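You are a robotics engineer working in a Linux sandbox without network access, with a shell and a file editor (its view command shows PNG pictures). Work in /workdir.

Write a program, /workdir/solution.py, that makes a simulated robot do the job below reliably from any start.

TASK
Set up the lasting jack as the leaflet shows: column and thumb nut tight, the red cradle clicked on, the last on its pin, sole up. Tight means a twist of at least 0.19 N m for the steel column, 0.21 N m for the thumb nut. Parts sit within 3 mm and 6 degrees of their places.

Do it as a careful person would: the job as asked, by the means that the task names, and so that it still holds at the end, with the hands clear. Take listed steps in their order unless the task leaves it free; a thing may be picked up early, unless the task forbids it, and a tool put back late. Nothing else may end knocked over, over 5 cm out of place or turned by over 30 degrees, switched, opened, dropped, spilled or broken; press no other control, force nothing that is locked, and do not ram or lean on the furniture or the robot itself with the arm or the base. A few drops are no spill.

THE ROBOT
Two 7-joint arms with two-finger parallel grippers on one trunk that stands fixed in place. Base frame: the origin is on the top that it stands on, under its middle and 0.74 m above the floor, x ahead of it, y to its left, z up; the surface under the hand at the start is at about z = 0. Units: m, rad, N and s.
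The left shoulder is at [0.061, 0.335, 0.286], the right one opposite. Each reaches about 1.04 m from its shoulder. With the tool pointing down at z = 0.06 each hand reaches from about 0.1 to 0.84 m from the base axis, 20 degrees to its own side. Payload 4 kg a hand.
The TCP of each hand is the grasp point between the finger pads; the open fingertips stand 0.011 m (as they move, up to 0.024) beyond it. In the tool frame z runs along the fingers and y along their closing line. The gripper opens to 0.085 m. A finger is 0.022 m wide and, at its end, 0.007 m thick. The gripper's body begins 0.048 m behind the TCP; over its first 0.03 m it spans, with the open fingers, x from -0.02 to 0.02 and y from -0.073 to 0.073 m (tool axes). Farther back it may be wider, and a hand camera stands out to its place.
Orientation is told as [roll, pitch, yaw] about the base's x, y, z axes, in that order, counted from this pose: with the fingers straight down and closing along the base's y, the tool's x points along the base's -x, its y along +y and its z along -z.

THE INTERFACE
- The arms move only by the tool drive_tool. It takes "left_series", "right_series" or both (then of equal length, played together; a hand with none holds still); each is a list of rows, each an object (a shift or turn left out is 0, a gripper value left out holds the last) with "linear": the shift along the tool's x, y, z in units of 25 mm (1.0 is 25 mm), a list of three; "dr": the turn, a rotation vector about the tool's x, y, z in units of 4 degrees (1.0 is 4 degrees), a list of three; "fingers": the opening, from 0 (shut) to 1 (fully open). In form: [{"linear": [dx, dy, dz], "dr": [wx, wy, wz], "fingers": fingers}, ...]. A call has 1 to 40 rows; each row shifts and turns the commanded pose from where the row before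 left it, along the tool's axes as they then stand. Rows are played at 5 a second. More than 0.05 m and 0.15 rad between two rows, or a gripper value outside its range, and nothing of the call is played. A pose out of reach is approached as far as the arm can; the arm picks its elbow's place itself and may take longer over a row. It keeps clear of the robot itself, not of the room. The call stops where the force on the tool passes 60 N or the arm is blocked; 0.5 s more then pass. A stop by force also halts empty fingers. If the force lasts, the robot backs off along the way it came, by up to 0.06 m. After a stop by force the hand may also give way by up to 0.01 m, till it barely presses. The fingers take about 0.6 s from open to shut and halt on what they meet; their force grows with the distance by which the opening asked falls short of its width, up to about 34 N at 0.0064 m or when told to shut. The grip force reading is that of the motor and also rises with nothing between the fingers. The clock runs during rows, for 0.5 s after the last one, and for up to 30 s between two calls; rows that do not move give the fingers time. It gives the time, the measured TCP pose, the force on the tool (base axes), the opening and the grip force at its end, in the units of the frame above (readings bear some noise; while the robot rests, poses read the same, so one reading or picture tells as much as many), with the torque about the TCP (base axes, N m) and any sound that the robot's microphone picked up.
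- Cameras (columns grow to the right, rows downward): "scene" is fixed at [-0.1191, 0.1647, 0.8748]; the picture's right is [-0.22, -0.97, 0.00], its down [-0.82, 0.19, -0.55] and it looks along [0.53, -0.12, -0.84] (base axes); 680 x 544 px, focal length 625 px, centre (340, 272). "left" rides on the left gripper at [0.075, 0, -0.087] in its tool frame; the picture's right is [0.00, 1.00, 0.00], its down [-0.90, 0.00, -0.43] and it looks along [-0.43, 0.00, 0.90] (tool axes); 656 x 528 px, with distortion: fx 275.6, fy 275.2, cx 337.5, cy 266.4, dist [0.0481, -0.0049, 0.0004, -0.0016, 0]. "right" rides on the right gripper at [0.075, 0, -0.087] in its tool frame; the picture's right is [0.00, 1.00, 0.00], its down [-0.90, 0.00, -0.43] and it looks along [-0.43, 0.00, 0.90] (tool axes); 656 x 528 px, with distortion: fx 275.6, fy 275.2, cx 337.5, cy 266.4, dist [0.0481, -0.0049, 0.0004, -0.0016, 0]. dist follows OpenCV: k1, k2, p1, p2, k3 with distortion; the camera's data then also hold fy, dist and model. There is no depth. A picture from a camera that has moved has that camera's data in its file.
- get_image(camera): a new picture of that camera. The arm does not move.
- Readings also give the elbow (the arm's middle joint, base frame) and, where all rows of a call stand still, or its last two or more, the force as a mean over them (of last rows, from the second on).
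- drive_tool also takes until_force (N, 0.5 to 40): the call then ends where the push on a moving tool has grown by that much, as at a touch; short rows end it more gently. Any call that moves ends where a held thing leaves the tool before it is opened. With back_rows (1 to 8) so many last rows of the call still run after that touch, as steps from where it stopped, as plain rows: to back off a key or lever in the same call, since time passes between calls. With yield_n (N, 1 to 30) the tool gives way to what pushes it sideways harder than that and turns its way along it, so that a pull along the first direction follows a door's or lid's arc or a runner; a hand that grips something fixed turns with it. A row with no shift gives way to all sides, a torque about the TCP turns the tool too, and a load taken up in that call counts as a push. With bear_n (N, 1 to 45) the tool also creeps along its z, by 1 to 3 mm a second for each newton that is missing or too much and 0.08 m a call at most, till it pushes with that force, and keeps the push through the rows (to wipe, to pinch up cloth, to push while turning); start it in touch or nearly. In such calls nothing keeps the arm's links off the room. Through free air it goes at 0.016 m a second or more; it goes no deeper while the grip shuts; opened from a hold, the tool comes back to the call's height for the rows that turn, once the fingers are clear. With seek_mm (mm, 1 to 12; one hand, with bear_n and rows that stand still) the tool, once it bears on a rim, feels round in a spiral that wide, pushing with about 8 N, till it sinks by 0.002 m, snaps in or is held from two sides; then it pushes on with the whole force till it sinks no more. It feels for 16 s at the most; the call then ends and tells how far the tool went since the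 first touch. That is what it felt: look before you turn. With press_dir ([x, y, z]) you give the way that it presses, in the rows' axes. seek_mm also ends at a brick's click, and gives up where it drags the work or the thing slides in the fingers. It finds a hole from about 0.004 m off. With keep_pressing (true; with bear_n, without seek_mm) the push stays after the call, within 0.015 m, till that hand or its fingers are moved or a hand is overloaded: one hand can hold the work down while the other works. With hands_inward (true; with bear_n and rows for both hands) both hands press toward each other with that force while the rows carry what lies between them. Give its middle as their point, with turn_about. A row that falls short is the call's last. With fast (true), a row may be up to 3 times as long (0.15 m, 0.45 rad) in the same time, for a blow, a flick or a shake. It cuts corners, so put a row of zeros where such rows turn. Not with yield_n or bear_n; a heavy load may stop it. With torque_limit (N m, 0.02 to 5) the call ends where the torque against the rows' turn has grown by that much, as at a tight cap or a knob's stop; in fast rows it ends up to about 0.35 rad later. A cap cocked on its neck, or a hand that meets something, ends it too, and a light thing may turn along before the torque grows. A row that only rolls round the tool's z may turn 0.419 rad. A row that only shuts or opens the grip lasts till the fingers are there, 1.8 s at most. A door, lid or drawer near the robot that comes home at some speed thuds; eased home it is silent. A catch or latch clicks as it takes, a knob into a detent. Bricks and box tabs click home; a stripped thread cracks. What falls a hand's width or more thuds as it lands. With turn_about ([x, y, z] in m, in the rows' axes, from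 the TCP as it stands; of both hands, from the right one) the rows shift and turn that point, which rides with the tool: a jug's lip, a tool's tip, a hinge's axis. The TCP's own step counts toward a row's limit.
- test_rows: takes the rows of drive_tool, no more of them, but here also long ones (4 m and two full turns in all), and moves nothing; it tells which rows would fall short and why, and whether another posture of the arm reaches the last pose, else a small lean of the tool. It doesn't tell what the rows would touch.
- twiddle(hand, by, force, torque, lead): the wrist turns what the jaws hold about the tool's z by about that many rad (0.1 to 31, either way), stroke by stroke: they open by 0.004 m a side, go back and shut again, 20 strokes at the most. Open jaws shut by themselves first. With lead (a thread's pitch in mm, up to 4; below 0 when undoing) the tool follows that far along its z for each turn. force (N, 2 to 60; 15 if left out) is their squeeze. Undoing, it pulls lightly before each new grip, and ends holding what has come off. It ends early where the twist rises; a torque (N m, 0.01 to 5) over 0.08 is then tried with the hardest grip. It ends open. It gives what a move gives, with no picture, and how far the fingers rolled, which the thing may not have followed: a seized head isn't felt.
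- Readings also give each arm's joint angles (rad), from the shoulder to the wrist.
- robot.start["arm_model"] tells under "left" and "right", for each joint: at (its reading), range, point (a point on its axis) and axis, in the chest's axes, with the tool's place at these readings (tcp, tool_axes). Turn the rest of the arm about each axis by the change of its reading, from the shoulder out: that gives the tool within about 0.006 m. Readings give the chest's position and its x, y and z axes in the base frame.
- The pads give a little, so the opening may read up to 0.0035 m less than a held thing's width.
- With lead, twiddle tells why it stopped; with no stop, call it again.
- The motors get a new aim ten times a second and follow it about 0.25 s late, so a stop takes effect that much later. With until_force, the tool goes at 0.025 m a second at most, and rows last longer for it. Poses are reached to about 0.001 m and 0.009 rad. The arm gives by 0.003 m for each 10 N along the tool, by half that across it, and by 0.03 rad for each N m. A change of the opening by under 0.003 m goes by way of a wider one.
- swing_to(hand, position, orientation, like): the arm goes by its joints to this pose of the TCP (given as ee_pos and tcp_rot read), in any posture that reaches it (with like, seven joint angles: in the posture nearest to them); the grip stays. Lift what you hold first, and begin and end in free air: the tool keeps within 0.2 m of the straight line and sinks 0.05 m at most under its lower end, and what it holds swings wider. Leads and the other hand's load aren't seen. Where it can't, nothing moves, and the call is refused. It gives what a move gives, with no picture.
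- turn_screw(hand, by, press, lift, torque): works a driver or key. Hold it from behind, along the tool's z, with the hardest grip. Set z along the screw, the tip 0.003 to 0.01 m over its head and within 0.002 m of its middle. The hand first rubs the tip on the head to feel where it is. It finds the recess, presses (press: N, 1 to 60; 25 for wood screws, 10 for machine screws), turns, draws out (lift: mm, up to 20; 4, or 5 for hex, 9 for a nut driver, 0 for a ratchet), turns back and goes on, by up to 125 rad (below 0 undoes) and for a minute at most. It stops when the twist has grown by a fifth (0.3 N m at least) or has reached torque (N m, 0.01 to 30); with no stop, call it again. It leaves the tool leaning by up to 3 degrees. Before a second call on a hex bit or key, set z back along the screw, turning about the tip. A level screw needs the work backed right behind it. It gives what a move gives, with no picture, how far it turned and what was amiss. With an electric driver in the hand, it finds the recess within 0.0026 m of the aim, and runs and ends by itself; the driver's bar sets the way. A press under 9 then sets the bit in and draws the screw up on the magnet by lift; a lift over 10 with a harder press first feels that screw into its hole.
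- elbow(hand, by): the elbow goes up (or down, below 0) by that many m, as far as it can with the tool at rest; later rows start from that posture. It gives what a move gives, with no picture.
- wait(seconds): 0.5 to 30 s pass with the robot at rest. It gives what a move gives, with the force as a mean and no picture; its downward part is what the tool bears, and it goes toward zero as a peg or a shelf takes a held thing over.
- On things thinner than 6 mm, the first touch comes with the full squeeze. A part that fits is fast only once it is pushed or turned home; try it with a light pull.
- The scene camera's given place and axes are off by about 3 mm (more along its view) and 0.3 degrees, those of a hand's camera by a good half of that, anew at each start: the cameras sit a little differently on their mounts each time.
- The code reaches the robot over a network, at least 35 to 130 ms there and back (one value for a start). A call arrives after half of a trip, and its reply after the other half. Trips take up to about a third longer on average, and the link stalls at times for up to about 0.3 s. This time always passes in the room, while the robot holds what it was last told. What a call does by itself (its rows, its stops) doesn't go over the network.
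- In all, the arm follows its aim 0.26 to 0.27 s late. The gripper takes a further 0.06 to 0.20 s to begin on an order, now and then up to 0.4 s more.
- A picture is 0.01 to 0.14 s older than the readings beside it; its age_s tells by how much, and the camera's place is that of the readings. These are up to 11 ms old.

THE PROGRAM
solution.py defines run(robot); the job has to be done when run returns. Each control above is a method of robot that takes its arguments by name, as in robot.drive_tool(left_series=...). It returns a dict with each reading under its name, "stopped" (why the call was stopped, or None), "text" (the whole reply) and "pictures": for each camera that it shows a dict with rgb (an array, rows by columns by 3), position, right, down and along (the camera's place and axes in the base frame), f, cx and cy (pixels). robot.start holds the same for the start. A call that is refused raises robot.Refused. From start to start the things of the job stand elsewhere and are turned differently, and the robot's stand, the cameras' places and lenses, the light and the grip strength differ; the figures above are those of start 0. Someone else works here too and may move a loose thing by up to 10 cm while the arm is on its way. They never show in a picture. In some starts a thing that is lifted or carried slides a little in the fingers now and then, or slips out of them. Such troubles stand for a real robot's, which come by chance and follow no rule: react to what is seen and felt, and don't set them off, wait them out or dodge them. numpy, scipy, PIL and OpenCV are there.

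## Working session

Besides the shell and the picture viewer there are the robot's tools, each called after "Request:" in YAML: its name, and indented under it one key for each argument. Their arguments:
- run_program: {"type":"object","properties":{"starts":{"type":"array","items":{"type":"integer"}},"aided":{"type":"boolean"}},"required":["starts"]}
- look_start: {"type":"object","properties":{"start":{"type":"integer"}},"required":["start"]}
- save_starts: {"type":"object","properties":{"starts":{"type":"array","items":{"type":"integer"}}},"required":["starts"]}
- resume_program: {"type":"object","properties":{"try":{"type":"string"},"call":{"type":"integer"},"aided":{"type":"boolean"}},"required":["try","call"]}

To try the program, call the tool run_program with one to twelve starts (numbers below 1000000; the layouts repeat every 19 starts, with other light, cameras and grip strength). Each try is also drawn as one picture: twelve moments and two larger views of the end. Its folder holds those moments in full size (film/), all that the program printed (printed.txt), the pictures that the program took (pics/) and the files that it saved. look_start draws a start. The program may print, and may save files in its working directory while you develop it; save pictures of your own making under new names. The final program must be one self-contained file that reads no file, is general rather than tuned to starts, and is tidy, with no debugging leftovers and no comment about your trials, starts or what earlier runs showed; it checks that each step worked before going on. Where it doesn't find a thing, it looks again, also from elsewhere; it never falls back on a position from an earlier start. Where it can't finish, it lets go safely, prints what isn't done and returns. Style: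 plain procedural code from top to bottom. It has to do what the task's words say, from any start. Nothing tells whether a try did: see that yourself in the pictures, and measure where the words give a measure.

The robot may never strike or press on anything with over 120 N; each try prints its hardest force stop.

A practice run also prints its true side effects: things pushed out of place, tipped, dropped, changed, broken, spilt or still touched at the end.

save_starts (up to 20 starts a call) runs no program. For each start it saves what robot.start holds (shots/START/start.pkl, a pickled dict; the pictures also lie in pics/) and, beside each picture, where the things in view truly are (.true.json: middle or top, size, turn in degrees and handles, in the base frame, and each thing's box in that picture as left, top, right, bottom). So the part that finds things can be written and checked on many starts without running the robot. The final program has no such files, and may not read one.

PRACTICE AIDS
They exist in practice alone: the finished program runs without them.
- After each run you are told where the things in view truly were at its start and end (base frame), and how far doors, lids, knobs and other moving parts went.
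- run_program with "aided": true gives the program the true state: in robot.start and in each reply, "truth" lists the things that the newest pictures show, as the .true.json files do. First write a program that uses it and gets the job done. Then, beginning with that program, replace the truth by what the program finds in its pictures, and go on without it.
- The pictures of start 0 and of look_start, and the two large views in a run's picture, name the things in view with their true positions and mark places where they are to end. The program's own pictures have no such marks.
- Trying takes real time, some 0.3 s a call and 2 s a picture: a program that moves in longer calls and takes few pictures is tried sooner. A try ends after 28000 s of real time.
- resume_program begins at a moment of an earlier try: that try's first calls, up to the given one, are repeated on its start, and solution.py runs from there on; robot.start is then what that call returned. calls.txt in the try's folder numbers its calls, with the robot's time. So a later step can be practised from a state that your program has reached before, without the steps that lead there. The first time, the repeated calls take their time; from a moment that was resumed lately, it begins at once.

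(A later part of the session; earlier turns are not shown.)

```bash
                MISSING[name] = WHERE.pop(name)[:3, 3] * (1, 1, 0)


def search(name):
    """Looks for a part where it was last known, from several sides, and then all over the bench."""
    rests = resting_poses(name)
    rests += [raised(rest, 0.016) for rest in rests]
    pictures, near = [], MISSING[name]
    for stage in range(8):
        if stage in (4, 6):
            pictures += overview(HANDS[stage == 6])
        else:
            pictures += look_again(near + (0, 0, 0.02), 0.4 if stage == 2 else 0.3, pictures[-3:])
        T, worth = find(name, pictures, rests)
        if worth > 0.22:
            near = apply(T, MODEL[name]["centre"]) * (1, 1, 0)
            views = [p for p in best_views(near + (0, 0, 0.02), pictures, 3) if gap(camera_pose(p), T) < 0.45]
            if len(views) > 1:
                free = refine(name, T, views, LOOSE)
                T = free if agreement(name, free, views) > agreement(name, T, views) + 0.06 else T
                if agreement(name, T, views) > SURE:
                    WHERE[name] = T
                    del MISSING[name]
                    review(pictures, name)
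                    return
    raise Trouble(f"the {name} was not found")
E
cat > src/e_plan.py <<'E'


# ---------------------------------------------------------------- planning grasps

def in_plate(x, y, z, turn=(0, 0, 0)):
    return pose(np.array([x, y, z]) / 1000, turn)


# Each part's place on the plate, and how far above that it first meets what it goes onto.
SEAT = {"column": in_plate(SHORT_STUD, 0, 16), "pin": in_plate(SHORT_STUD, 0, 71),
        "slide": in_plate(POST + 35, 0, 16), "spacer": in_plate(LONG_STUD, 0, 26), "nut": in_plate(LONG_STUD, 0, 35),
        "cradle": in_plate(POST, 0, 120.5),
        "last": in_plate(SHORT_STUD - LAST_HOLE[0], LAST_HOLE[1], 99 + LAST_HOLE[2], (np.pi, 0, 0))}
ENTRY = {"column": 0.012, "pin": 0.020, "slide": 0.029, "spacer": 0.019, "nut": 0.010, "cradle": 0.0085, "last": 0.024}
# For the threaded parts: how far they screw down, their pitch, and the twist that counts as tight.
THREAD = {"column": (0.007, 0.00175, 0.19), "nut": (0.007, 0.00125, 0.21)}
# Where a part can be gripped (mm): the point between the pads, the axis they close along
# (None: any across a round part), its width there, how far the fingertips go past the point, and a cost.
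GRIPS = {
    "column": [((0, 0, 60), None, 33, 13, 0), ((0, 0, 40), None, 32, 12, 2)],
    "pin": [((0, 0, 41), None, 9.4, 10.5, 0), ((0, 0, 24), None, 25, 3, 1)],
    "slide": [((-35, 0, 92), 1, 18, 12, 0), ((-35, 0, 92), 0, 18, 12, 0.7), ((-35, 0, 55), 1, 18, 8, 3),
              ((-35, 0, 55), 0, 18, 8, 3)],
    "spacer": [((0, 0, 4.5), None, 26, 3, 0), ((0, 0, 4.5), 2, 9, 8, 3)],
    "nut": [((0, 0, 12), None, 32, 7, 0), ((0, 0, 9), 2, 18, 8, 3)],
    "cradle": [((0, 0, 9), 0, 22, 7, 0), ((0, 0, 11), 1, 58, 7, 1.5)],
    "last": [((-10, 0, 9), 1, 53, 9, 0), ((-43, 0.4, 9), 1, 53.5, 9, 0.5), ((36, 0.8, 9), 1, 66, 8, 3)],
}
HOVER = 0.09  # how far back from a part the hand waits and looks
PLAY = 0.014  # how much wider than a part the fingers stand beside it


def seat(name):
    return WHERE["plate"] @ SEAT[name]


def symmetries(name):
    turns = 24 if MODEL[name]["round"] else 2 if name == "cradle" else 1
    return [spin(2 * np.pi * k / turns) for k in range(turns)]


def grips(name, T, tilts):
    """Ways to take the part as it lies at T, with the tool tilted by these angles from upright."""
    found = []
    for point, axis, width, past, cost in GRIPS[name]:
        point, width = apply(T, np.array(point) / 1000), width / 1000
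        if axis is not None:
            lines = [T[:3, axis], -T[:3, axis]]
        elif abs(T[2, 2]) > 0.95:
            lines = [(T @ turn)[:3, 1] for turn in symmetries(name)]
        else:
            lines = [side * unit(np.cross(T[:3, 2], UP)) for side in (1, -1)]
        for line in lines:
            if abs(line[2]) > 0.6:
                continue
            for tilt in tilts:
                along = pose(turn=tilt * line)[:3, :3] @ unit(line * line[2] - UP)
                if tilt == 0 and abs(along @ T[:3, 2]) > 0.98:
                    along = T[:3, 2] * np.sign(along @ T[:3, 2])
                lowest = point[2] - 0.011 * abs(np.cross(line, along)[2]) - (width / 2 + 0.015) * abs(line[2])
                reach = min(past / 1000, (lowest - 0.002) / -along[2])
                if reach > -0.005 * abs(tilt):
                    grasp = inverse(T) @ pointing(point + along * (reach - fingertip(width)), along, line)
                    found.append(dict(name=name, grasp=grasp, width=width, cost=cost + 2 * abs(tilt)))
    return found


def spread_for(grip):
    return min(OPEN, grip["width"] + PLAY)


def reach_in(hand, goal, grip, balls, then=()):
    """A posture from which the hand can go straight in to this pose and on, or None."""
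    packed = pack(hand_boxes(spread_for(grip)))
    for back in (HOVER, HOVER + 0.05, HOVER - 0.03):
        for q in postures(hand, backed(goal, back)):
            if (arm_gap(hand, q, pack(hand_boxes(OPEN)), balls) > 0.012
                    and drivable(hand, q, [goal, *then], packed, balls, 0.0015) is not None):
                return q
    return None


def effort(hand, q):
    return 0.25 * np.abs(q - joints(hand)) @ (1, 1, 1, 1, 0.5, 0.5, 0.3) + 0.3 * abs(q[2])


def picks(name, T, tilts, hands=HANDS, wanted=lambda hand, grip: True):
    """Yields the ways to lift the part from T, best first: hand, grip and the posture to begin in."""
    own = as_balls(apply(T, MODEL[name]["cloud"]))
    balls = {hand: obstacles(hand, (name,), parked_arm(OTHER[hand])) for hand in hands}
    rated = []
    for grip in grips(name, T, tilts):
        goal = T @ grip["grasp"]
        room = box_gap(goal, pack(hand_boxes(spread_for(grip))), balls[hands[0]])
        if room > 0.002 and box_gap(goal, pack(hand_boxes(grip["width"] + 0.004)), own) > 0:
            for hand in hands:
                for q in postures(hand, goal):
                    rated.append((grip["cost"] + effort(hand, q) + 300 * max(0, 0.01 - room), hand, grip))
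                    break
    for _, hand, grip in sorted(rated, key=lambda r: r[0]):
        goal = T @ grip["grasp"]
        if wanted(hand, grip):
            q = reach_in(hand, goal, grip, balls[hand], [raised(goal, 0.04)])
            if q is not None:
                yield hand, grip, q


def fitting(hand, grip):
    """How this hand can bring the part it holds so to its seat: the seat, a posture and the stroke for screwing."""
    name, grasp = grip["name"], grip["grasp"]
    if (seat(name) @ grasp)[2, 2] > -0.9:
        return None
    balls = obstacles(hand, (name,), parked_arm(OTHER[hand]))
    packed = pack(hand_boxes(spread_for(grip)))
    seats = [seat(name) @ turn for turn in symmetries(name)]
    room = np.array([box_gap(T @ grasp, packed, balls) for T in seats])
    for steps in (8, 6, 5, 4, 3) if name in THREAD else (0,):
        stroke, rated = steps * np.pi / 12, []
        for k, T in enumerate(seats):
            least = room[np.arange(k - steps, k + 1)].min()
            if least > (0.004 if steps else 0.0015):
                for q in postures(hand, raised(T, ENTRY[name] + 0.04) @ grasp):
                    rated.append((effort(hand, q) + 300 * max(0, 0.008 - least), k, q))
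        for _, k, q in sorted(rated, key=lambda r: r[0])[:12]:
            goal = seats[k] @ grasp
            moves = [goal, goal @ spin(stroke / 2), goal @ spin(stroke), backed(goal @ spin(stroke), HOVER)]
            if drivable(hand, q, moves, packed, balls, 0.0015) is not None:
                return seats[k], q, stroke
    return None


def fit_test():
    """A test of whether a hand could fit a part that it held so; it remembers its answers."""
    known = {}

    def can_fit(hand, grip):
        grasp = grip["grasp"]
        key = (hand, grip["width"], *np.round(grasp[2] if MODEL[grip["name"]]["round"] else grasp[:3].ravel(), 2))
        if key not in known:
            known[key] = fitting(hand, grip) is not None
        return known[key]

    return can_fit


def meeting(giver, grip, can_fit):
    """How to pass the part to the other hand so that this can fit it, or None.

    Gives the posture of each arm and the taker's grip.
    """
    name, taker = grip["name"], OTHER[giver]
    giver_boxes = pack(hand_boxes(grip["width"] + PLAY))
    giving = hand_balls(grip["grasp"], grip["width"] + PLAY / 2)
    takes = [take for take in grips(name, seat(name), (0,)) if take["cost"] < 2 and can_fit(taker, take)
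             and box_gap(take["grasp"], pack(hand_boxes(spread_for(take))), giving) > 0.004]
    around = obstacles(giver, (name,), parked_arm(taker))
    loaded = pack(hand_boxes(grip["width"]) + part_boxes(name, grip["grasp"]))
    places = [np.array([x, y, z]) for x in (0.3, 0.38, 0.46) for y in (-0.08, 0, 0.08) for z in (0.22, 0.3, 0.38)]
    places.sort(key=lambda p: p[2] + 0.3 * abs(p[1]) + 0.3 * abs(p[0] - 0.38))
    for place in places:
        for take in sorted(takes, key=lambda t: t["cost"])[:6]:
            # The two tools come from the sides, and from ahead or above where they are not opposed.
            a, b = grip["grasp"][:3, 2], take["grasp"][:3, 2]
            across = unit(a - b)
            common = unit(a + b) if a @ b > -0.98 else unit(np.cross(across, grip["grasp"][:3, 1]))
            for roll in (0, 0.8, -0.8, 1.6, -1.6, np.pi, 2.4, -2.4):
                wanted = np.array([0, -SIDE[giver], 0]), np.array([np.sin(roll), 0, -np.cos(roll)])
                T = pointing(place, *wanted) @ inverse(pointing(MODEL[name]["centre"], across, common))
                for q in postures(giver, T @ grip["grasp"]):
                    if (arm_gap(giver, q, loaded, around) > 0.03 and drivable(
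                            giver, q, [backed(T @ grip["grasp"], HOVER)], giver_boxes, around, 0.02) is not None):
                        balls = obstacles(taker, (name,), arm_balls(giver, q, grip["width"]))
                        q_take = reach_in(taker, T @ take["grasp"], take, balls)
                        if q_take is not None:
                            return q, q_take, take
                        break
    return None


def free_spots(near):
    """Places on the bench with room for any part, the handiest first."""
    balls = np.vstack([stand_balls()] + [as_balls(apply(T, MODEL[n]["cloud"][::4])) for n, T in WHERE.items()])
    balls = balls[balls[:, 2] < 0.3]
    rated = []
    for x in np.arange(0.1, 0.7, 0.04):
        for y in np.arange(-0.6, 0.61, 0.04):
            spot = np.array([x, y, 0])
            room = (np.linalg.norm(balls[:, :2] - (x, y), axis=1) - balls[:, 3]).min()
            if room > 0.05 and on_bench(spot, 0.1):
                rated.append((0.3 * np.linalg.norm(spot - near * (1, 1, 0)) + np.hypot(x - 0.36, y)
                              - 4 * min(room, 0.11), spot))
    return [spot for _, spot in sorted(rated, key=lambda r: r[0])]


def putting(hand, grip, near, rests, useful=lambda T: True, spots=12):
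    """Where this hand can put down the part that it holds so: its pose and a posture, or None."""
    name, grasp = grip["name"], grip["grasp"]
    balls = obstacles(hand, (name,), parked_arm(OTHER[hand]))
    loaded = pack(hand_boxes(spread_for(grip)) + part_boxes(name, grasp))
    empty = pack(hand_boxes(spread_for(grip)))
    for rest in rests:
        if hand_gap(rest @ grasp, empty, balls[:0]) < 0.0015:
            continue
        for spot in free_spots(near)[:spots]:
            rated = []
            for yaw in np.arange(12) * np.pi / 6:
                T = pose(spot) @ spin(yaw) @ pose(-apply(rest, MODEL[name]["centre"]) * (1, 1, 0)) @ rest
                if box_gap(T @ grasp, loaded, balls) > 0.02:
                    for q in postures(hand, raised(T, 0.04) @ grasp, (0.0, 0.3, -0.3)):
                        rated.append((effort(hand, q), T, q))
                        break
            for _, T, q in sorted(rated, key=lambda r: r[0])[:3]:
                moves = [T @ grasp, backed(T @ grasp, HOVER)]
                if drivable(hand, q, moves, empty, balls, 0.0015) is not None and useful(T):
                    return T, q
    return None


TILTS = (0, 0.35, -0.35, 0.6, -0.6, 0.8, -0.8, 1.0, -1.0)


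def plan_straight(name, T, can_fit):
    """Picking the part up so that it can be fitted as it is held."""
    if (seat(name) @ inverse(T))[2, 2] > 0.9:
        for hand, grip, q in picks(name, T, (0,), wanted=can_fit):
            return dict(hand=hand, grip=grip, q=q)
    return None


def plan_passing(name, T, can_fit):
    """Picking the part up and passing it to the other hand, which turns it over."""
    if (seat(name) @ inverse(T))[2, 2] < 0.9:
        for count, (hand, grip, q) in enumerate(picks(name, T, TILTS[:5])):
            if meeting(hand, grip, can_fit) is not None:
                return dict(hand=hand, grip=grip, q=q, passing=True)
            if count > 10:
                break
    return None


def plan_moving(name, T, can_fit):
    """Picking the part up and putting it down the right way up where it is easier to take."""
    def useful(there):
        return (plan_passing if name == "last" else plan_straight)(name, there, can_fit) is not None

    for count, (hand, grip, q) in enumerate(picks(name, T, TILTS)):
        if putting(hand, grip, T[:3, 3], [np.eye(4)], useful) is not None:
            return dict(hand=hand, grip=grip, q=q, useful=useful)
        if count > 30:
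            break
    return None
E
cat > src/f_job.py <<'E'


# ---------------------------------------------------------------- handling the parts

IN_FINGERS = (0.005, 0.0003, 0.005, 0.01, 0.1, 0.01)  # a held part's freedom, in the tool's axes


def close_on(hand, grip, T):
    """Shuts the fingers on the part at T and notes how they hold it."""
    set_fingers(hand, 0)
    if not -0.007 < opening(hand) - grip["width"] < 0.004:
        found = opening(hand)
        set_fingers(hand, spread_for(grip))
        glide(hand, backed(tool(hand), HOVER))
        raise Trouble(f"the fingers closed to {found * 1000:.0f} mm, which is not the {grip['name']}")
    # The pads turn and centre the part; only what lies along them stays as it was.
    off = inverse(T @ grip["grasp"]) @ tool(hand)
    HELD[hand] = dict(grip, grasp=grip["grasp"] @ pose(off[:3, 3] * (1, 0, 1), turn_between(np.eye(4), off) * (0, 1, 0)))


def go_in(hand, goal, width):
    """Brings the open fingers round a part, gently."""
    set_fingers(hand, width)
    settle(hand, backed(goal, 0.035), 0.001)
    if glide(hand, goal, until_force=7) and gap(tool(hand), goal) > 0.002:
        glide(hand, backed(goal, HOVER))
        raise Trouble("the fingers met something on their way in")
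    settle(hand, goal, 0.0006)


def rise(hand):
    """Lifts the hand straight up until it and its load are clear of their neighbours."""
    T, q, balls, packed = tool(hand), joints(hand), obstacles(hand), carried_boxes(hand)
    height = 0.04
    for higher in np.arange(0.04, 0.2, 0.02):
        q = drivable(hand, q, [raised(T, higher)], packed, balls, -1)
        if q is None:
            break
        height = higher
        if arm_gap(hand, q, packed, balls) > 0.022:
            break
    glide(hand, raised(T, height))
    check_hold(hand)


def pick_up(hand, grip, q):
    """Lifts a part after a last look at it; tells whether it still lay where it was thought to."""
    name = grip["name"]
    ready(hand)
    travel(hand, q)
    picture = take_picture(hand)
    T = refine(name, WHERE[name], [picture])
    if agreement(name, T, [picture]) < SURE - 0.05:
        MISSING[name] = WHERE.pop(name)[:3, 3] * (1, 1, 0)
        return False
    shifted = gap(T, WHERE[name]) > 0.004 or apart(T, WHERE[name]) > 0.1
    WHERE[name] = T
    review([picture], name)
    if shifted or MISSING:
        return False
    go_in(hand, T @ grip["grasp"], spread_for(grip))
    close_on(hand, grip, T)
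    del WHERE[name]
    rise(hand)
    return True


def check_grasp(hand, others=()):
    """Measures how the part sits in the fingers now, with this hand's camera and the other pictures."""
    name = HELD[hand]["name"]
    pictures = [take_picture(hand), *others]
    check_hold(hand)
    spread = (0.005, 0.002, 0.005, 0.08, 0.1, 0.05) if name == "last" else IN_FINGERS
    T = refine(name, held_pose(hand), pictures, spread, (8, 5, 3, 2, 1.5), tool(hand)[:3, :3])
    HELD[hand]["grasp"] = inverse(T) @ tool(hand)


def let_go(hand):
    """Opens the fingers a little and draws the hand back."""
    grip = HELD[hand]
    WHERE[grip["name"]] = held_pose(hand)
    del HELD[hand]
    set_fingers(hand, spread_for(grip))
    glide(hand, backed(tool(hand), HOVER))


def put_down(hand, useful=None):
    """Sets the held part on a free place of the bench."""
    grip = HELD[hand]
    name, near = grip["name"], tool(hand)[:3, 3]
    found = useful and putting(hand, grip, near, [np.eye(4)], useful)
    found = found or putting(hand, grip, near, resting_poses(name) + [lowered(name, held_pose(hand))], spots=30)
    if found is None:
        raise Trouble(f"there is no place to put the {name} down")
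    T, q = found
    travel(hand, q)
    check_grasp(hand)
    settle(hand, raised(T, 0.012) @ grip["grasp"], 0.001)
    glide(hand, raised(T, -0.006) @ grip["grasp"], 0.002, until_force=3)
    check_hold(hand)
    let_go(hand)


def lowered(name, T):
    """The pose brought over the origin and down till the part touches the bench."""
    R = pose(turn=T[:3, :3])
    return raised(R, -apply(R, MODEL[name]["vertices"])[:, 2].min())


def pass_over(giver, can_fit):
    """Hands the held part to the other hand, which takes it the way it is fitted."""
    taker, name = OTHER[giver], HELD[giver]["name"]
    check_grasp(giver)
    found = meeting(giver, HELD[giver], can_fit)
    if found is None:
        raise Trouble(f"there is no room to pass the {name} from hand to hand")
    q_give, q_take, take = found
    travel(giver, q_give)
    if opening(taker) < OPEN - 0.003:
        set_fingers(taker, OPEN)
    travel(taker, q_take)
    check_grasp(giver, [take_picture(taker)])
    T = held_pose(giver)
    go_in(taker, T @ take["grasp"], spread_for(take))
    check_hold(giver)
    close_on(taker, take, T)
    set_fingers(giver, spread_for(HELD.pop(giver)))
    glide(giver, backed(tool(giver), HOVER))
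    check_grasp(taker, [take_picture(giver)])
    park(giver)


def fetch(name):
    """Gets the part into a hand that can fit it, and tells which."""
    for _ in range(8):
        for lost in sorted(MISSING, key=lambda n: n != name):
            search(lost)
        can_fit, T = fit_test(), WHERE[name]
        plans = (plan_passing, plan_moving) if name == "last" else (plan_straight, plan_moving, plan_passing)
        plan = next(filter(None, (make(name, T, can_fit) for make in plans)), None)
        if plan is None:
            raise Trouble(f"no hand can take the {name} as it lies")
        hand = plan["hand"]
        if not pick_up(hand, plan["grip"], plan["q"]):
            continue
        if "useful" in plan:
            put_down(hand, plan["useful"])
        elif "passing" in plan:
            pass_over(hand, can_fit)
            return OTHER[hand]
        else:
            return hand
    raise Trouble(f"the {name} could not be picked up")


# ---------------------------------------------------------------- fitting the parts

def above_seat(hand):
    name = HELD[hand]["name"]
    return held_pose(hand)[2, 3] - seat(name)[2, 3]


def insert(hand, target):
    """Lowers the held part onto its stud or into its hole, as far as it slides."""
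    name = HELD[hand]["name"]
    stop = THREAD[name][0] if name in THREAD else 0.0
    enough = ENTRY[name] - 0.002 if name == "cradle" else stop + 0.0015
    for width in (3, 5, 7):
        check_grasp(hand)
        grasp = HELD[hand]["grasp"]
        settle(hand, raised(target, ENTRY[name] + 0.004) @ grasp)
        glide(hand, raised(target, stop - 0.003) @ grasp, 0.003, until_force=4)
        check_hold(hand)
        if above_seat(hand) > enough:
            drive(hand, [{}] * 10, bear_n=10, seek_mm=width)
            check_hold(hand)
        if above_seat(hand) < enough + 0.001:
            return
        glide(hand, raised(tool(hand), ENTRY[name] + 0.025 - above_seat(hand)))
    raise Trouble(f"the {name} did not go onto its place")


def twist(hand):
    """The twist with which the hand tightens, as a mean of some readings."""
    return np.mean([drive(hand, [{}])[hand + "_ft_torque"][2] for _ in range(4)])


def screw_down(hand, target, stroke):
    """Screws the part home stroke by stroke and tightens it."""
    grip = HELD[hand]
    name = grip["name"]
    travel_left, pitch, needed = THREAD[name]
    start = pointing(np.r_[target[:2, 3], tool(hand)[2, 3]], -UP, unit(tool(hand)[:3, 1] * (1, 1, 0)))
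    lowest = start[2, 3] - travel_left - 0.001
    release = [{"fingers": spread_for(grip) / OPEN}]

    def turn(angle, step, limit):
        """From open fingers: back to the start, shut, and round by the angle."""
        rolled = tool(hand) @ spin(turn_between(tool(hand), start)[2])
        rows = rows_between(tool(hand), rolled, turn_step=0.4) + rows_between(rolled, start) + [{}, {}, {"fingers": 0}]
        rows += rows_between(start, backed(start, -pitch * angle / (2 * np.pi)) @ spin(angle), turn_step=step)
        return drive(hand, rows + [{}], torque_limit=limit)["stopped"]

    for _ in range(int(1.6 * travel_left / pitch * 2 * np.pi / stroke) + 2):
        drive(hand, release)
        if turn(stroke, 0.35, 0.15):
            break
        start[2, 3] = max(lowest, start[2, 3] - pitch * stroke / (2 * np.pi))
    for _ in range(4):
        drive(hand, release)
        turn(min(stroke, 0.7), 0.05, needed + 0.1)
        if twist(hand) > needed + 0.04:
            return
    raise Trouble(f"the {name} did not get tight")


def press_home(hand):
    """Presses the cradle down until it clicks."""
    for force in (15, 22, 30):
        reply = drive(hand, [{}] * 6, bear_n=force)
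        if "click" in reply["text"]:
            return


def seated(name, pictures):
    """How far above its seat the pictures show the part, and how well they agree with that."""
    best = (0.0, 0.0)
    for height in np.arange(0, ENTRY[name] + 0.002, 0.004):
        T = refine(name, raised(seat(name), height), pictures, (3e-4, 3e-4, 0.004, 0.005, 0.005, 0.03), (3, 2, 1.5))
        best = max(best, (agreement(name, T, pictures), T[2, 3] - seat(name)[2, 3]))
    return best[::-1]


def fit(name):
    hand = fetch(name)
    found = fitting(hand, HELD[hand])
    if found is None:
        raise Trouble(f"the {hand} hand cannot bring the {name} to its place")
    target, q, stroke = found
    travel(hand, q)
    insert(hand, target)
    if name in THREAD:
        screw_down(hand, target, stroke)
    if name == "cradle":
        press_home(hand)
    let_go(hand)
    WHERE[name] = seat(name)
    set_fingers(hand, OPEN)
    height, worth = seated(name, [take_picture(hand)])
    print(name, round(height * 1000, 1), round(worth, 2))
    DONE.append(name)


def run(robot):
    LINK["robot"] = robot
    READ.update(robot.start)
    learn_arms(robot.start)
    ROOM["planes"] = np.array([np.r_[UP, 0]])
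    survey()
    for name in ORDER:
        for _ in range(3):
            try:
                fit(name)
                break
            except Trouble as trouble:
                print(trouble)
                for hand in list(HELD):
                    put_down(hand)
    for hand in HANDS:
        park(hand)
E
python3 - <<'E'
import sys; sys.path.insert(0,'/workdir/dev')
from ed import *
setdef('b_arm','arm_balls','''
def hand_balls(T, width):
    balls = []
    for box, half, padding in hand_boxes(width):
        grid = np.meshgrid(*[np.linspace(-h, h, int(np.ceil(h / 0.006)) + 1) for h in half])
        balls.append(as_balls(apply(T @ box, np.reshape(grid, (3, -1)).T), padding))
    return np.vstack(balls)


def arm_balls(hand, q, width):
    """A whole arm with its hand, as an obstacle."""
    T, points, _ = forward(hand, q)
    return np.vstack([limb_balls(points), beads(points[1], points[3], 0.06), hand_balls(T, width)])
''')
sub('b_arm','''    balls = [stand_balls(), arm_balls(OTHER[hand]) if other_arm is None else other_arm]
''','''    other = OTHER[hand]
    balls = [stand_balls(), arm_balls(other, joints(other), opening(other)) if other_arm is None else other_arm]
''')
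sub('b_arm','''    if OTHER[hand] in HELD and HELD[OTHER[hand]]["name"] not in without:
        balls.append(as_balls(apply(held_pose(OTHER[hand]), MODEL[HELD[OTHER[hand]]["name"]]["cloud"])))
''','''    if other in HELD and HELD[other]["name"] not in without:
        balls.append(as_balls(apply(held_pose(other), MODEL[HELD[other]["name"]]["cloud"])))
''')
sub('b_arm','def hand_boxes(width):','@lru_cache\ndef hand_boxes(width):')
sub('a_base','import cv2\n','from functools import lru_cache\n\nimport cv2\n')
sub('a_base','from scipy.optimize import least_squares\n','')
E
cat >> dev/data.py <<'E'
ALL='a_base b_arm c_see d_look e_plan f_job'
E
cat > dev/fake.py <<'E'
"""kinematic stand-in: checks the planner on the layouts without physics or pictures"""
import sys,os; os.environ['OMP_NUM_THREADS']=os.environ['OPENBLAS_NUM_THREADS']='1'; sys.path.insert(0,'/workdir/dev')
from data import *
exec(source(ALL)); G=globals(); cv2.setNumThreads(1)
np.set_printoptions(precision=2,suppress=True,linewidth=200)
class Fake:
    class Refused(Exception): pass
    def __init__(s,st): s.start=st; s.q={h:np.array(st[h+'_joint angles']) for h in HANDS}; s.w={h:OPEN for h in HANDS}; s.t=0; s.expect={}
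    def reply(s,stopped=None):
        r={'stopped':stopped,'text':'click','clock':s.t}
        for h in HANDS:
            T=forward(h,s.q[h])[0]
            r.update({h+'_ee_pos':T[:3,3],h+'_tcp_rot':Rotation.from_matrix((T@DOWN)[:3,:3]).as_euler('xyz'),h+'_joint angles':s.q[h].copy(),h+'_grip_width':s.w[h],h+'_ft_torque':[0,0,0.3]})
        return r
    def swing_to(s,hand,position,like,orientation):
        s.t+=1+np.abs(np.array(like)-s.q[hand]).max()*3; s.q[hand]=np.array(like); return s.reply()
    def drive_tool(s,**k):
        h='left' if 'left_series' in k else 'right'; rows=k[h+'_series']; assert len(rows)<=40,len(rows); T=forward(h,s.q[h])[0]; s.t+=0.5+0.2*len(rows)
        for r in rows:
            d=np.array(r.get('dr',[0,0,0]))*np.radians(4); l=np.array(r.get('linear',[0,0,0]))*0.025
            assert np.linalg.norm(l)<=0.05 and (np.linalg.norm(d)<=0.15 or (np.abs(d[:2]).max()<1e-6 and abs(d[2])<0.419)),(l,d)
            T=T@pose(l,d); s.q[h]=follow(h,s.q[h],T)
            if not within_range(h,s.q[h],0): LOG.append('RANGE %s %s'%(h,s.q[h]))
            if 'fingers' in r: s.w[h]=r['fingers']*OPEN if r['fingers']>0 else s.expect.get(h,0)
        return s.reply('torque' if k.get('torque_limit') and RANDOM.random()<0.15 else None)
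LOG=[]
take_picture=lambda c:dict(camera=c,place=tool(c if c!='scene' else 'left')@pose(CAMERA_AT)@CAMERA_AXES)
refine=lambda n,T,*a,**k:T
agreement=lambda *a:0.9
review=lambda *a:None
calibrate=lambda p:None
find=lambda n,*a:(TRUE[n],0.9)
def map_bench(p):
    WHERE['leaflet']=TRUE['leaflet']; ROOM['bench']=np.array([[-0.65,-0.36],[0.65,0.49]]); P=WHERE['plate']; wall=-P[:3,1]
    ROOM['planes']=np.array([np.r_[UP,0],np.r_[wall,0.49-wall@P[:3,3]]])
_close=close_on
def close_on(hand,grip,T):
    LINK['robot'].expect[hand]=grip['width']; _close(hand,grip,T)
    LOG.append('%s:%s%.0f/%.0f'%(grip['name'][:3],hand[0].upper(),np.degrees(np.arccos(-tool(hand)[2,2])),grip['width']*1000))
    if grip['name'] in WHERE and grip['name'] in WHERE: pass
_sd=screw_down
def screw_down(h,t,s): LOG.append('s%.1f'%s); _sd(h,t,s)
_pd=put_down
def put_down(*a): LOG.append('PUT'); _pd(*a)
def insert(hand,target):
    n=HELD[hand]['name']; settle(hand,raised(target,THREAD[n][0] if n in THREAD else 0)@HELD[hand]['grasp'])
_print=print
def print(*a):
    if len(a)==1: LOG.append('<%s>'%a[0])
def trial(s,change=None,order=None):
    global TRUE,ORDER
    for k in (READ,MOUNT,ROOM,WHERE,HELD,MISSING,DONE,LOG): k.clear()
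    st=pickle.load(open(f'/workdir/shots/{s}/start.pkl','rb')); TRUE=truths(s,G); TRUE.setdefault('spacer',pose((0.3,-0.33,0))); READ.update(st); learn_arms(st)
    if change: change(TRUE)
    t0=time.time(); r=Fake(st)
    try: run(r)
    except Trouble as e: LOG.append('TROUBLE %s'%e)
    _print(s,' '.join(LOG),'| sim %.0f cpu %.0f'%(r.t,time.time()-t0),flush=True)
if __name__=='__main__':
    for s in map(int,sys.argv[1:]): trial(s)
E
timeout 550 python3 dev/fake.py 3 14
```

```text
3 col:R0/33 s2.1 pin:L0/9 sli:L0/18 spa:R0/26 nut:R0/32 s1.6 cra:R0/22 las:R0/53 las:L90/54 | sim 367 cpu 17
14 col:R0/33 s2.1 pin:R0/9 sli:L20/18 PUT sli:L0/18 spa:L0/26 nut:L0/32 s1.6 cra:L0/22 las:R0/53 las:L90/54 | sim 446 cpu 26<string>:1505: UserWarning: Gimbal lock detected. Setting third angle to zero since it is not possible to uniquely determine all angles.
<string>:476: UserWarning: Gimbal lock detected. Setting third angle to zero since it is not possible to uniquely determine all angles.
<string>:1508: UserWarning: Gimbal lock detected. Setting third angle to zero since it is not possible to uniquely determine all angles.
```

```bash
cd /workdir; ls; wc -l src/*.py dev/*.py; cat src/a_base.py
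```

```text
dev
pics
runs
shots
solution.py
src
start0
   204 src/a_base.py
   365 src/b_arm.py
   399 src/c_see.py
   168 src/d_look.py
   251 src/e_plan.py
   270 src/f_job.py
    42 dev/data.py
    23 dev/e1.py
    26 dev/e2.py
    28 dev/e3.py
    17 dev/e4.py
    17 dev/e5.py
    15 dev/e6.py
    29 dev/e7.py
    34 dev/e8.py
     8 dev/ed.py
    60 dev/fake.py
   113 dev/fit0.py
    16 dev/g1.py
    23 dev/g2.py
    30 dev/g3.py
    19 dev/g4.py
    38 dev/g5.py
    23 dev/g6.py
    38 dev/geo.py
    56 dev/kin.py
    51 dev/lib0.py
    29 dev/man0.py
    16 dev/mont.py
     9 dev/vm.py
    25 dev/x1.py
  2442 total
"""Sets up the lasting jack: column, pin, slide, spacer, nut, cradle, last.

Lengths are in m, except in the drawings of the parts (mm). Poses are 4 x 4
matrices. A grasp is the pose of the tool in the frame of the part it holds.
"""
from functools import lru_cache

import cv2
import numpy as np
from scipy.spatial import ConvexHull
from scipy.spatial.transform import Rotation

HANDS = ("left", "right")
OTHER = {"left": "right", "right": "left"}
SIDE = {"left": 1, "right": -1}
OPEN = 0.085
UP = np.array([0.0, 0.0, 1.0])
RANDOM = np.random.default_rng(0)

LINK = {}   # the robot
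READ = {}   # its newest readings
ARM = {}    # the kinematics of each arm
MOUNT = {}  # each camera's deviation from its given place
ROOM = {}   # the bench's outline, the wall, the colour of the wood
WHERE = {}  # the pose of each thing that lies or is fitted somewhere
HELD = {}   # for each hand that holds a part: its name, the grasp and its width
MISSING = {}  # parts that are to be searched for, with the place to begin at
DONE = []   # the parts that are fitted and checked


class Trouble(Exception):
    """A step did not work out; the text says why."""


# ---------------------------------------------------------------- poses

def pose(position=(0, 0, 0), turn=(0, 0, 0)):
    """A pose from a position and a rotation vector or matrix."""
    T = np.eye(4)
    T[:3, :3] = turn if np.ndim(turn) == 2 else cv2.Rodrigues(np.array(turn, float))[0]
    T[:3, 3] = position
    return T


def spin(angle):
    return pose(turn=(0, 0, angle))


def inverse(T):
    return pose(-T[:3, 3] @ T[:3, :3], T[:3, :3].T)


def apply(T, points):
    return np.asarray(points) @ T[:3, :3].T + T[:3, 3]


def unit(v):
    return v / (np.linalg.norm(v, axis=-1, keepdims=True) + 1e-12)


def squared_up(R):
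    u, _, vt = np.linalg.svd(R)
    return u @ vt


def turn_between(A, B):
    """The rotation vector from pose A to pose B, in A's axes."""
    return Rotation.from_matrix(A[:3, :3].T @ B[:3, :3]).as_rotvec()


def gap(A, B):
    return np.linalg.norm(A[:3, 3] - B[:3, 3])


def raised(T, height):
    return pose((0, 0, height)) @ T


def backed(T, distance):
    return T @ pose((0, 0, -distance))


def pointing(position, along, closing):
    """A tool pose from the way the fingers point and the line they close on."""
    return pose(position, np.column_stack([np.cross(closing, along), closing, along]))


DOWN = pose(turn=np.diag([-1.0, 1.0, -1.0]))


# ---------------------------------------------------------------- the things

def lathe(profile, at=(0, 0), sides=24):
    a = np.arange(sides) * 2 * np.pi / sides
    return np.array([np.c_[at[0] + r * np.cos(a), at[1] + r * np.sin(a), np.full(sides, z)]
                     for r, z in profile])


def block(x0, x1, y0, y1, z0, z1):
    return np.array([[(x0, y0, z), (x1, y0, z), (x1, y1, z), (x0, y1, z)] for z in (z0, z1)], float)


def rounded_slab(half_x, half_y, radius, height):
    a = np.concatenate([np.linspace(0, np.pi / 2, 5) + k * np.pi / 2 for k in range(4)])
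    corner = np.repeat([(1, 1), (-1, 1), (-1, -1), (1, -1)], 5, 0) * (half_x - radius, half_y - radius)
    outline = corner + radius * np.c_[np.cos(a), np.sin(a)]
    return np.array([np.c_[outline, np.full(20, z)] for z in (0, height)])


def last_body():
    # Cross sections from heel to toe: x, middle y, sole z, top z, four half widths going up.
    sections = [
        (-77.3, 0.5, 3.8, 22.0, 4.7, 4.0, 3.0, 2.0), (-74, 1.0, 0.7, 44.3, 14.9, 10.5, 6.1, 2.3),
        (-69, 1.0, 0.3, 61.8, 20.5, 15.7, 8.5, 3.9), (-61, 1.0, 0.3, 66.0, 25.8, 20.0, 10.5, 7.7),
        (-45, 0.4, 0.3, 66.0, 26.8, 20.2, 12.4, 8.7), (-20, 0.0, 0.3, 66.0, 25.8, 20.3, 12.0, 7.0),
        (-8, 0.0, 0.3, 60.4, 26.6, 20.4, 13.4, 6.3), (6, 0.1, 0.0, 48.5, 28.9, 24.0, 14.5, 5.7),
        (20, 0.5, 0.0, 37.6, 31.5, 27.7, 16.7, 5.3), (36, 0.8, 0.0, 31.2, 33.2, 31.3, 18.4, 5.6),
        (52, 1.6, 0.0, 26.5, 30.6, 29.4, 17.8, 5.7), (64, 1.8, 0.6, 24.0, 25.6, 24.5, 15.8, 4.8),
        (72, 2.3, 2.3, 20.6, 17.5, 17.5, 12.2, 4.2), (77.4, 2.3, 7.9, 15.1, 6.3, 5.7, 2.4, 2.2)]
    rings = []
    for x, y, sole, top, w0, w1, w2, w3 in sections:
        height = top - sole
        welt = min(7, 0.3 * height)
        half = np.array([(0.85 * w0, 0), (0.97 * w0, 0.35 * welt), (w0, welt),
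                         (w1, welt + 0.45 * (height - welt)), (w2, welt + 0.85 * (height - welt)), (w3, height)])
        rings.append(np.c_[np.full(12, x), np.vstack([half, half[::-1] * (-1, 1)]) + (y, sole)])
    return np.array(rings)


def cradle_body():
    stations = [(-29, 22), (-27, 22), (-20, 16), (20, 16), (27, 22), (29, 22)]
    return np.array([[(-11, y, 0), (-11, y, z), (11, y, z), (11, y, 0)] for y, z in stations], float)


def leaflet_body():
    return np.array([[(x, -96, 0), (x, 96, 0), (x, 55, 265)] for x in (-210, 210)], float)


def bore(radius, at, z):
    """The mouth of a hole, drawn as a thin disc."""
    return lathe([(radius, z), (radius, z + 0.05)], at, 16)


def make_model(colour, solids, round_=False, smooth=False):
    """A mesh of stacked rings, with samples of its edges and of its skin."""
    vertices, faces, boxes, count = [], [], [], 0
    for rings in solids:
        m, n = rings.shape[:2]
        i = np.arange(n)
        j = (i + 1) % n
        for a in count + n * np.arange(m - 1):
            faces += [np.c_[a + i, a + j, a + n + j], np.c_[a + i, a + n + j, a + n + i]]
        end = count + m * n
        faces += [np.c_[count + j, count + i, np.full(n, end)], np.c_[end - n + i, end - n + j, np.full(n, end + 1)]]
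        v = np.vstack([rings.reshape(-1, 3), rings[0].mean(0), rings[-1].mean(0)]) / 1000
        vertices.append(v)
        boxes.append((pose((v.max(0) + v.min(0)) / 2), np.ptp(v, axis=0) / 2))
        count = end + 2
    V, F = np.vstack(vertices), np.vstack(faces)
    corners = V[F]
    cross = np.cross(corners[:, 1] - corners[:, 0], corners[:, 2] - corners[:, 0])
    normals, areas = unit(cross), np.linalg.norm(cross, axis=1) / 2
    size = np.ptp(V, axis=0).max()

    owner = {(f[k], f[(k + 1) % 3]): i for i, f in enumerate(F) for k in range(3)}
    edges = []
    for (a, b), f in owner.items():
        g = owner[b, a]
        if a < b and normals[f] @ normals[g] < 0.99999:
            n = max(1, round(np.linalg.norm(V[a] - V[b]) / (0.0012 + size / 50)))
            edges += [(*(V[a] + (V[b] - V[a]) * (k + 0.5) / n), *unit(V[b] - V[a]), f, g) for k in range(n)]
    edges = np.array(edges)
    pair = edges[:, 6:].astype(int)
    crease = ((normals[pair[:, 0]] * normals[pair[:, 1]]).sum(1) < 0.88) & (not smooth)

    n = int(np.clip(areas.sum() / 0.004 ** 2, 200, 2000))
    on_face = RANDOM.choice(len(F), n, p=areas / areas.sum())
    skin = (corners[on_face] * RANDOM.dirichlet((1, 1, 1), n)[:, :, None]).sum(1)
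    volumes = np.linalg.det(corners)
    return dict(colour=colour, round=round_, size=size, vertices=V, corners=corners, normals=normals, boxes=boxes,
                edge=edges[:, :3], tangent=edges[:, 3:6], pair=pair, crease=crease, skin=skin, on_face=on_face,
                cloud=np.vstack([skin, edges[:, :3]]), centre=volumes @ corners.sum(1) / 4 / volumes.sum())


SHORT_STUD, LONG_STUD, POST = -75.0, 88.0, 21.5
LAST_HOLE = (-41.6, 1.2, 66.0)
MODEL = {
    "plate": make_model("blue", [
        rounded_slab(124.8, 49.9, 12, 15.8), block(13, 103, 15.6, 23, 16, 20.3), block(13, 103, -23, -15.6, 16, 20.3),
        lathe([(6, 16), (6, 27), (5, 28)], (SHORT_STUD, 0), 12), lathe([(4, 16), (4, 44), (3, 45)], (LONG_STUD, 0), 12)]
        + [bore(4.7, (x, y), 16.85) for x in (-110, 110) for y in (-38, 38)]),
    "leaflet": make_model("paper", [leaflet_body()]),
    "holder": make_model("pine", [block(-30, 30, -30, 30, 0, 16), block(-7, 7, -7, 7, 16, 16.05)]),
    "column": make_model("steel", [lathe([(16, 0), (16, 51), (16.5, 52), (16.5, 75), (6, 75), (6, 55)])], True),
    "pin": make_model("brass", [lathe([(5.7, 0), (5.7, 20), (12.5, 20), (12.5, 28), (4.7, 28), (4.7, 50.5),
                                       (3.2, 52)])], True),
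    "slide": make_model("steel", [block(-50, 50, -15, 15, 0, 10), block(-44, -26, -9, 9, 10, 104.5),
                                  block(-40, -30, -5, 5, 104.5, 113), bore(4.5, (31.5, 0), 10)]),
    "spacer": make_model("black", [lathe([(4.4, 4.4), (4.4, 0), (13, 0), (13, 9), (4.4, 9), (4.4, 4.6)])], True),
    "nut": make_model("brass", [lathe([(4.3, 8.9), (4.3, 0), (10, 0), (10, 6), (16, 6), (16, 18), (4.3, 18),
                                       (4.3, 9.1)])], True),
    "cradle": make_model("red", [cradle_body()]),
    "last": make_model("green", [last_body(), bore(5.5, LAST_HOLE[:2], 66.05)], smooth=True),
}
```

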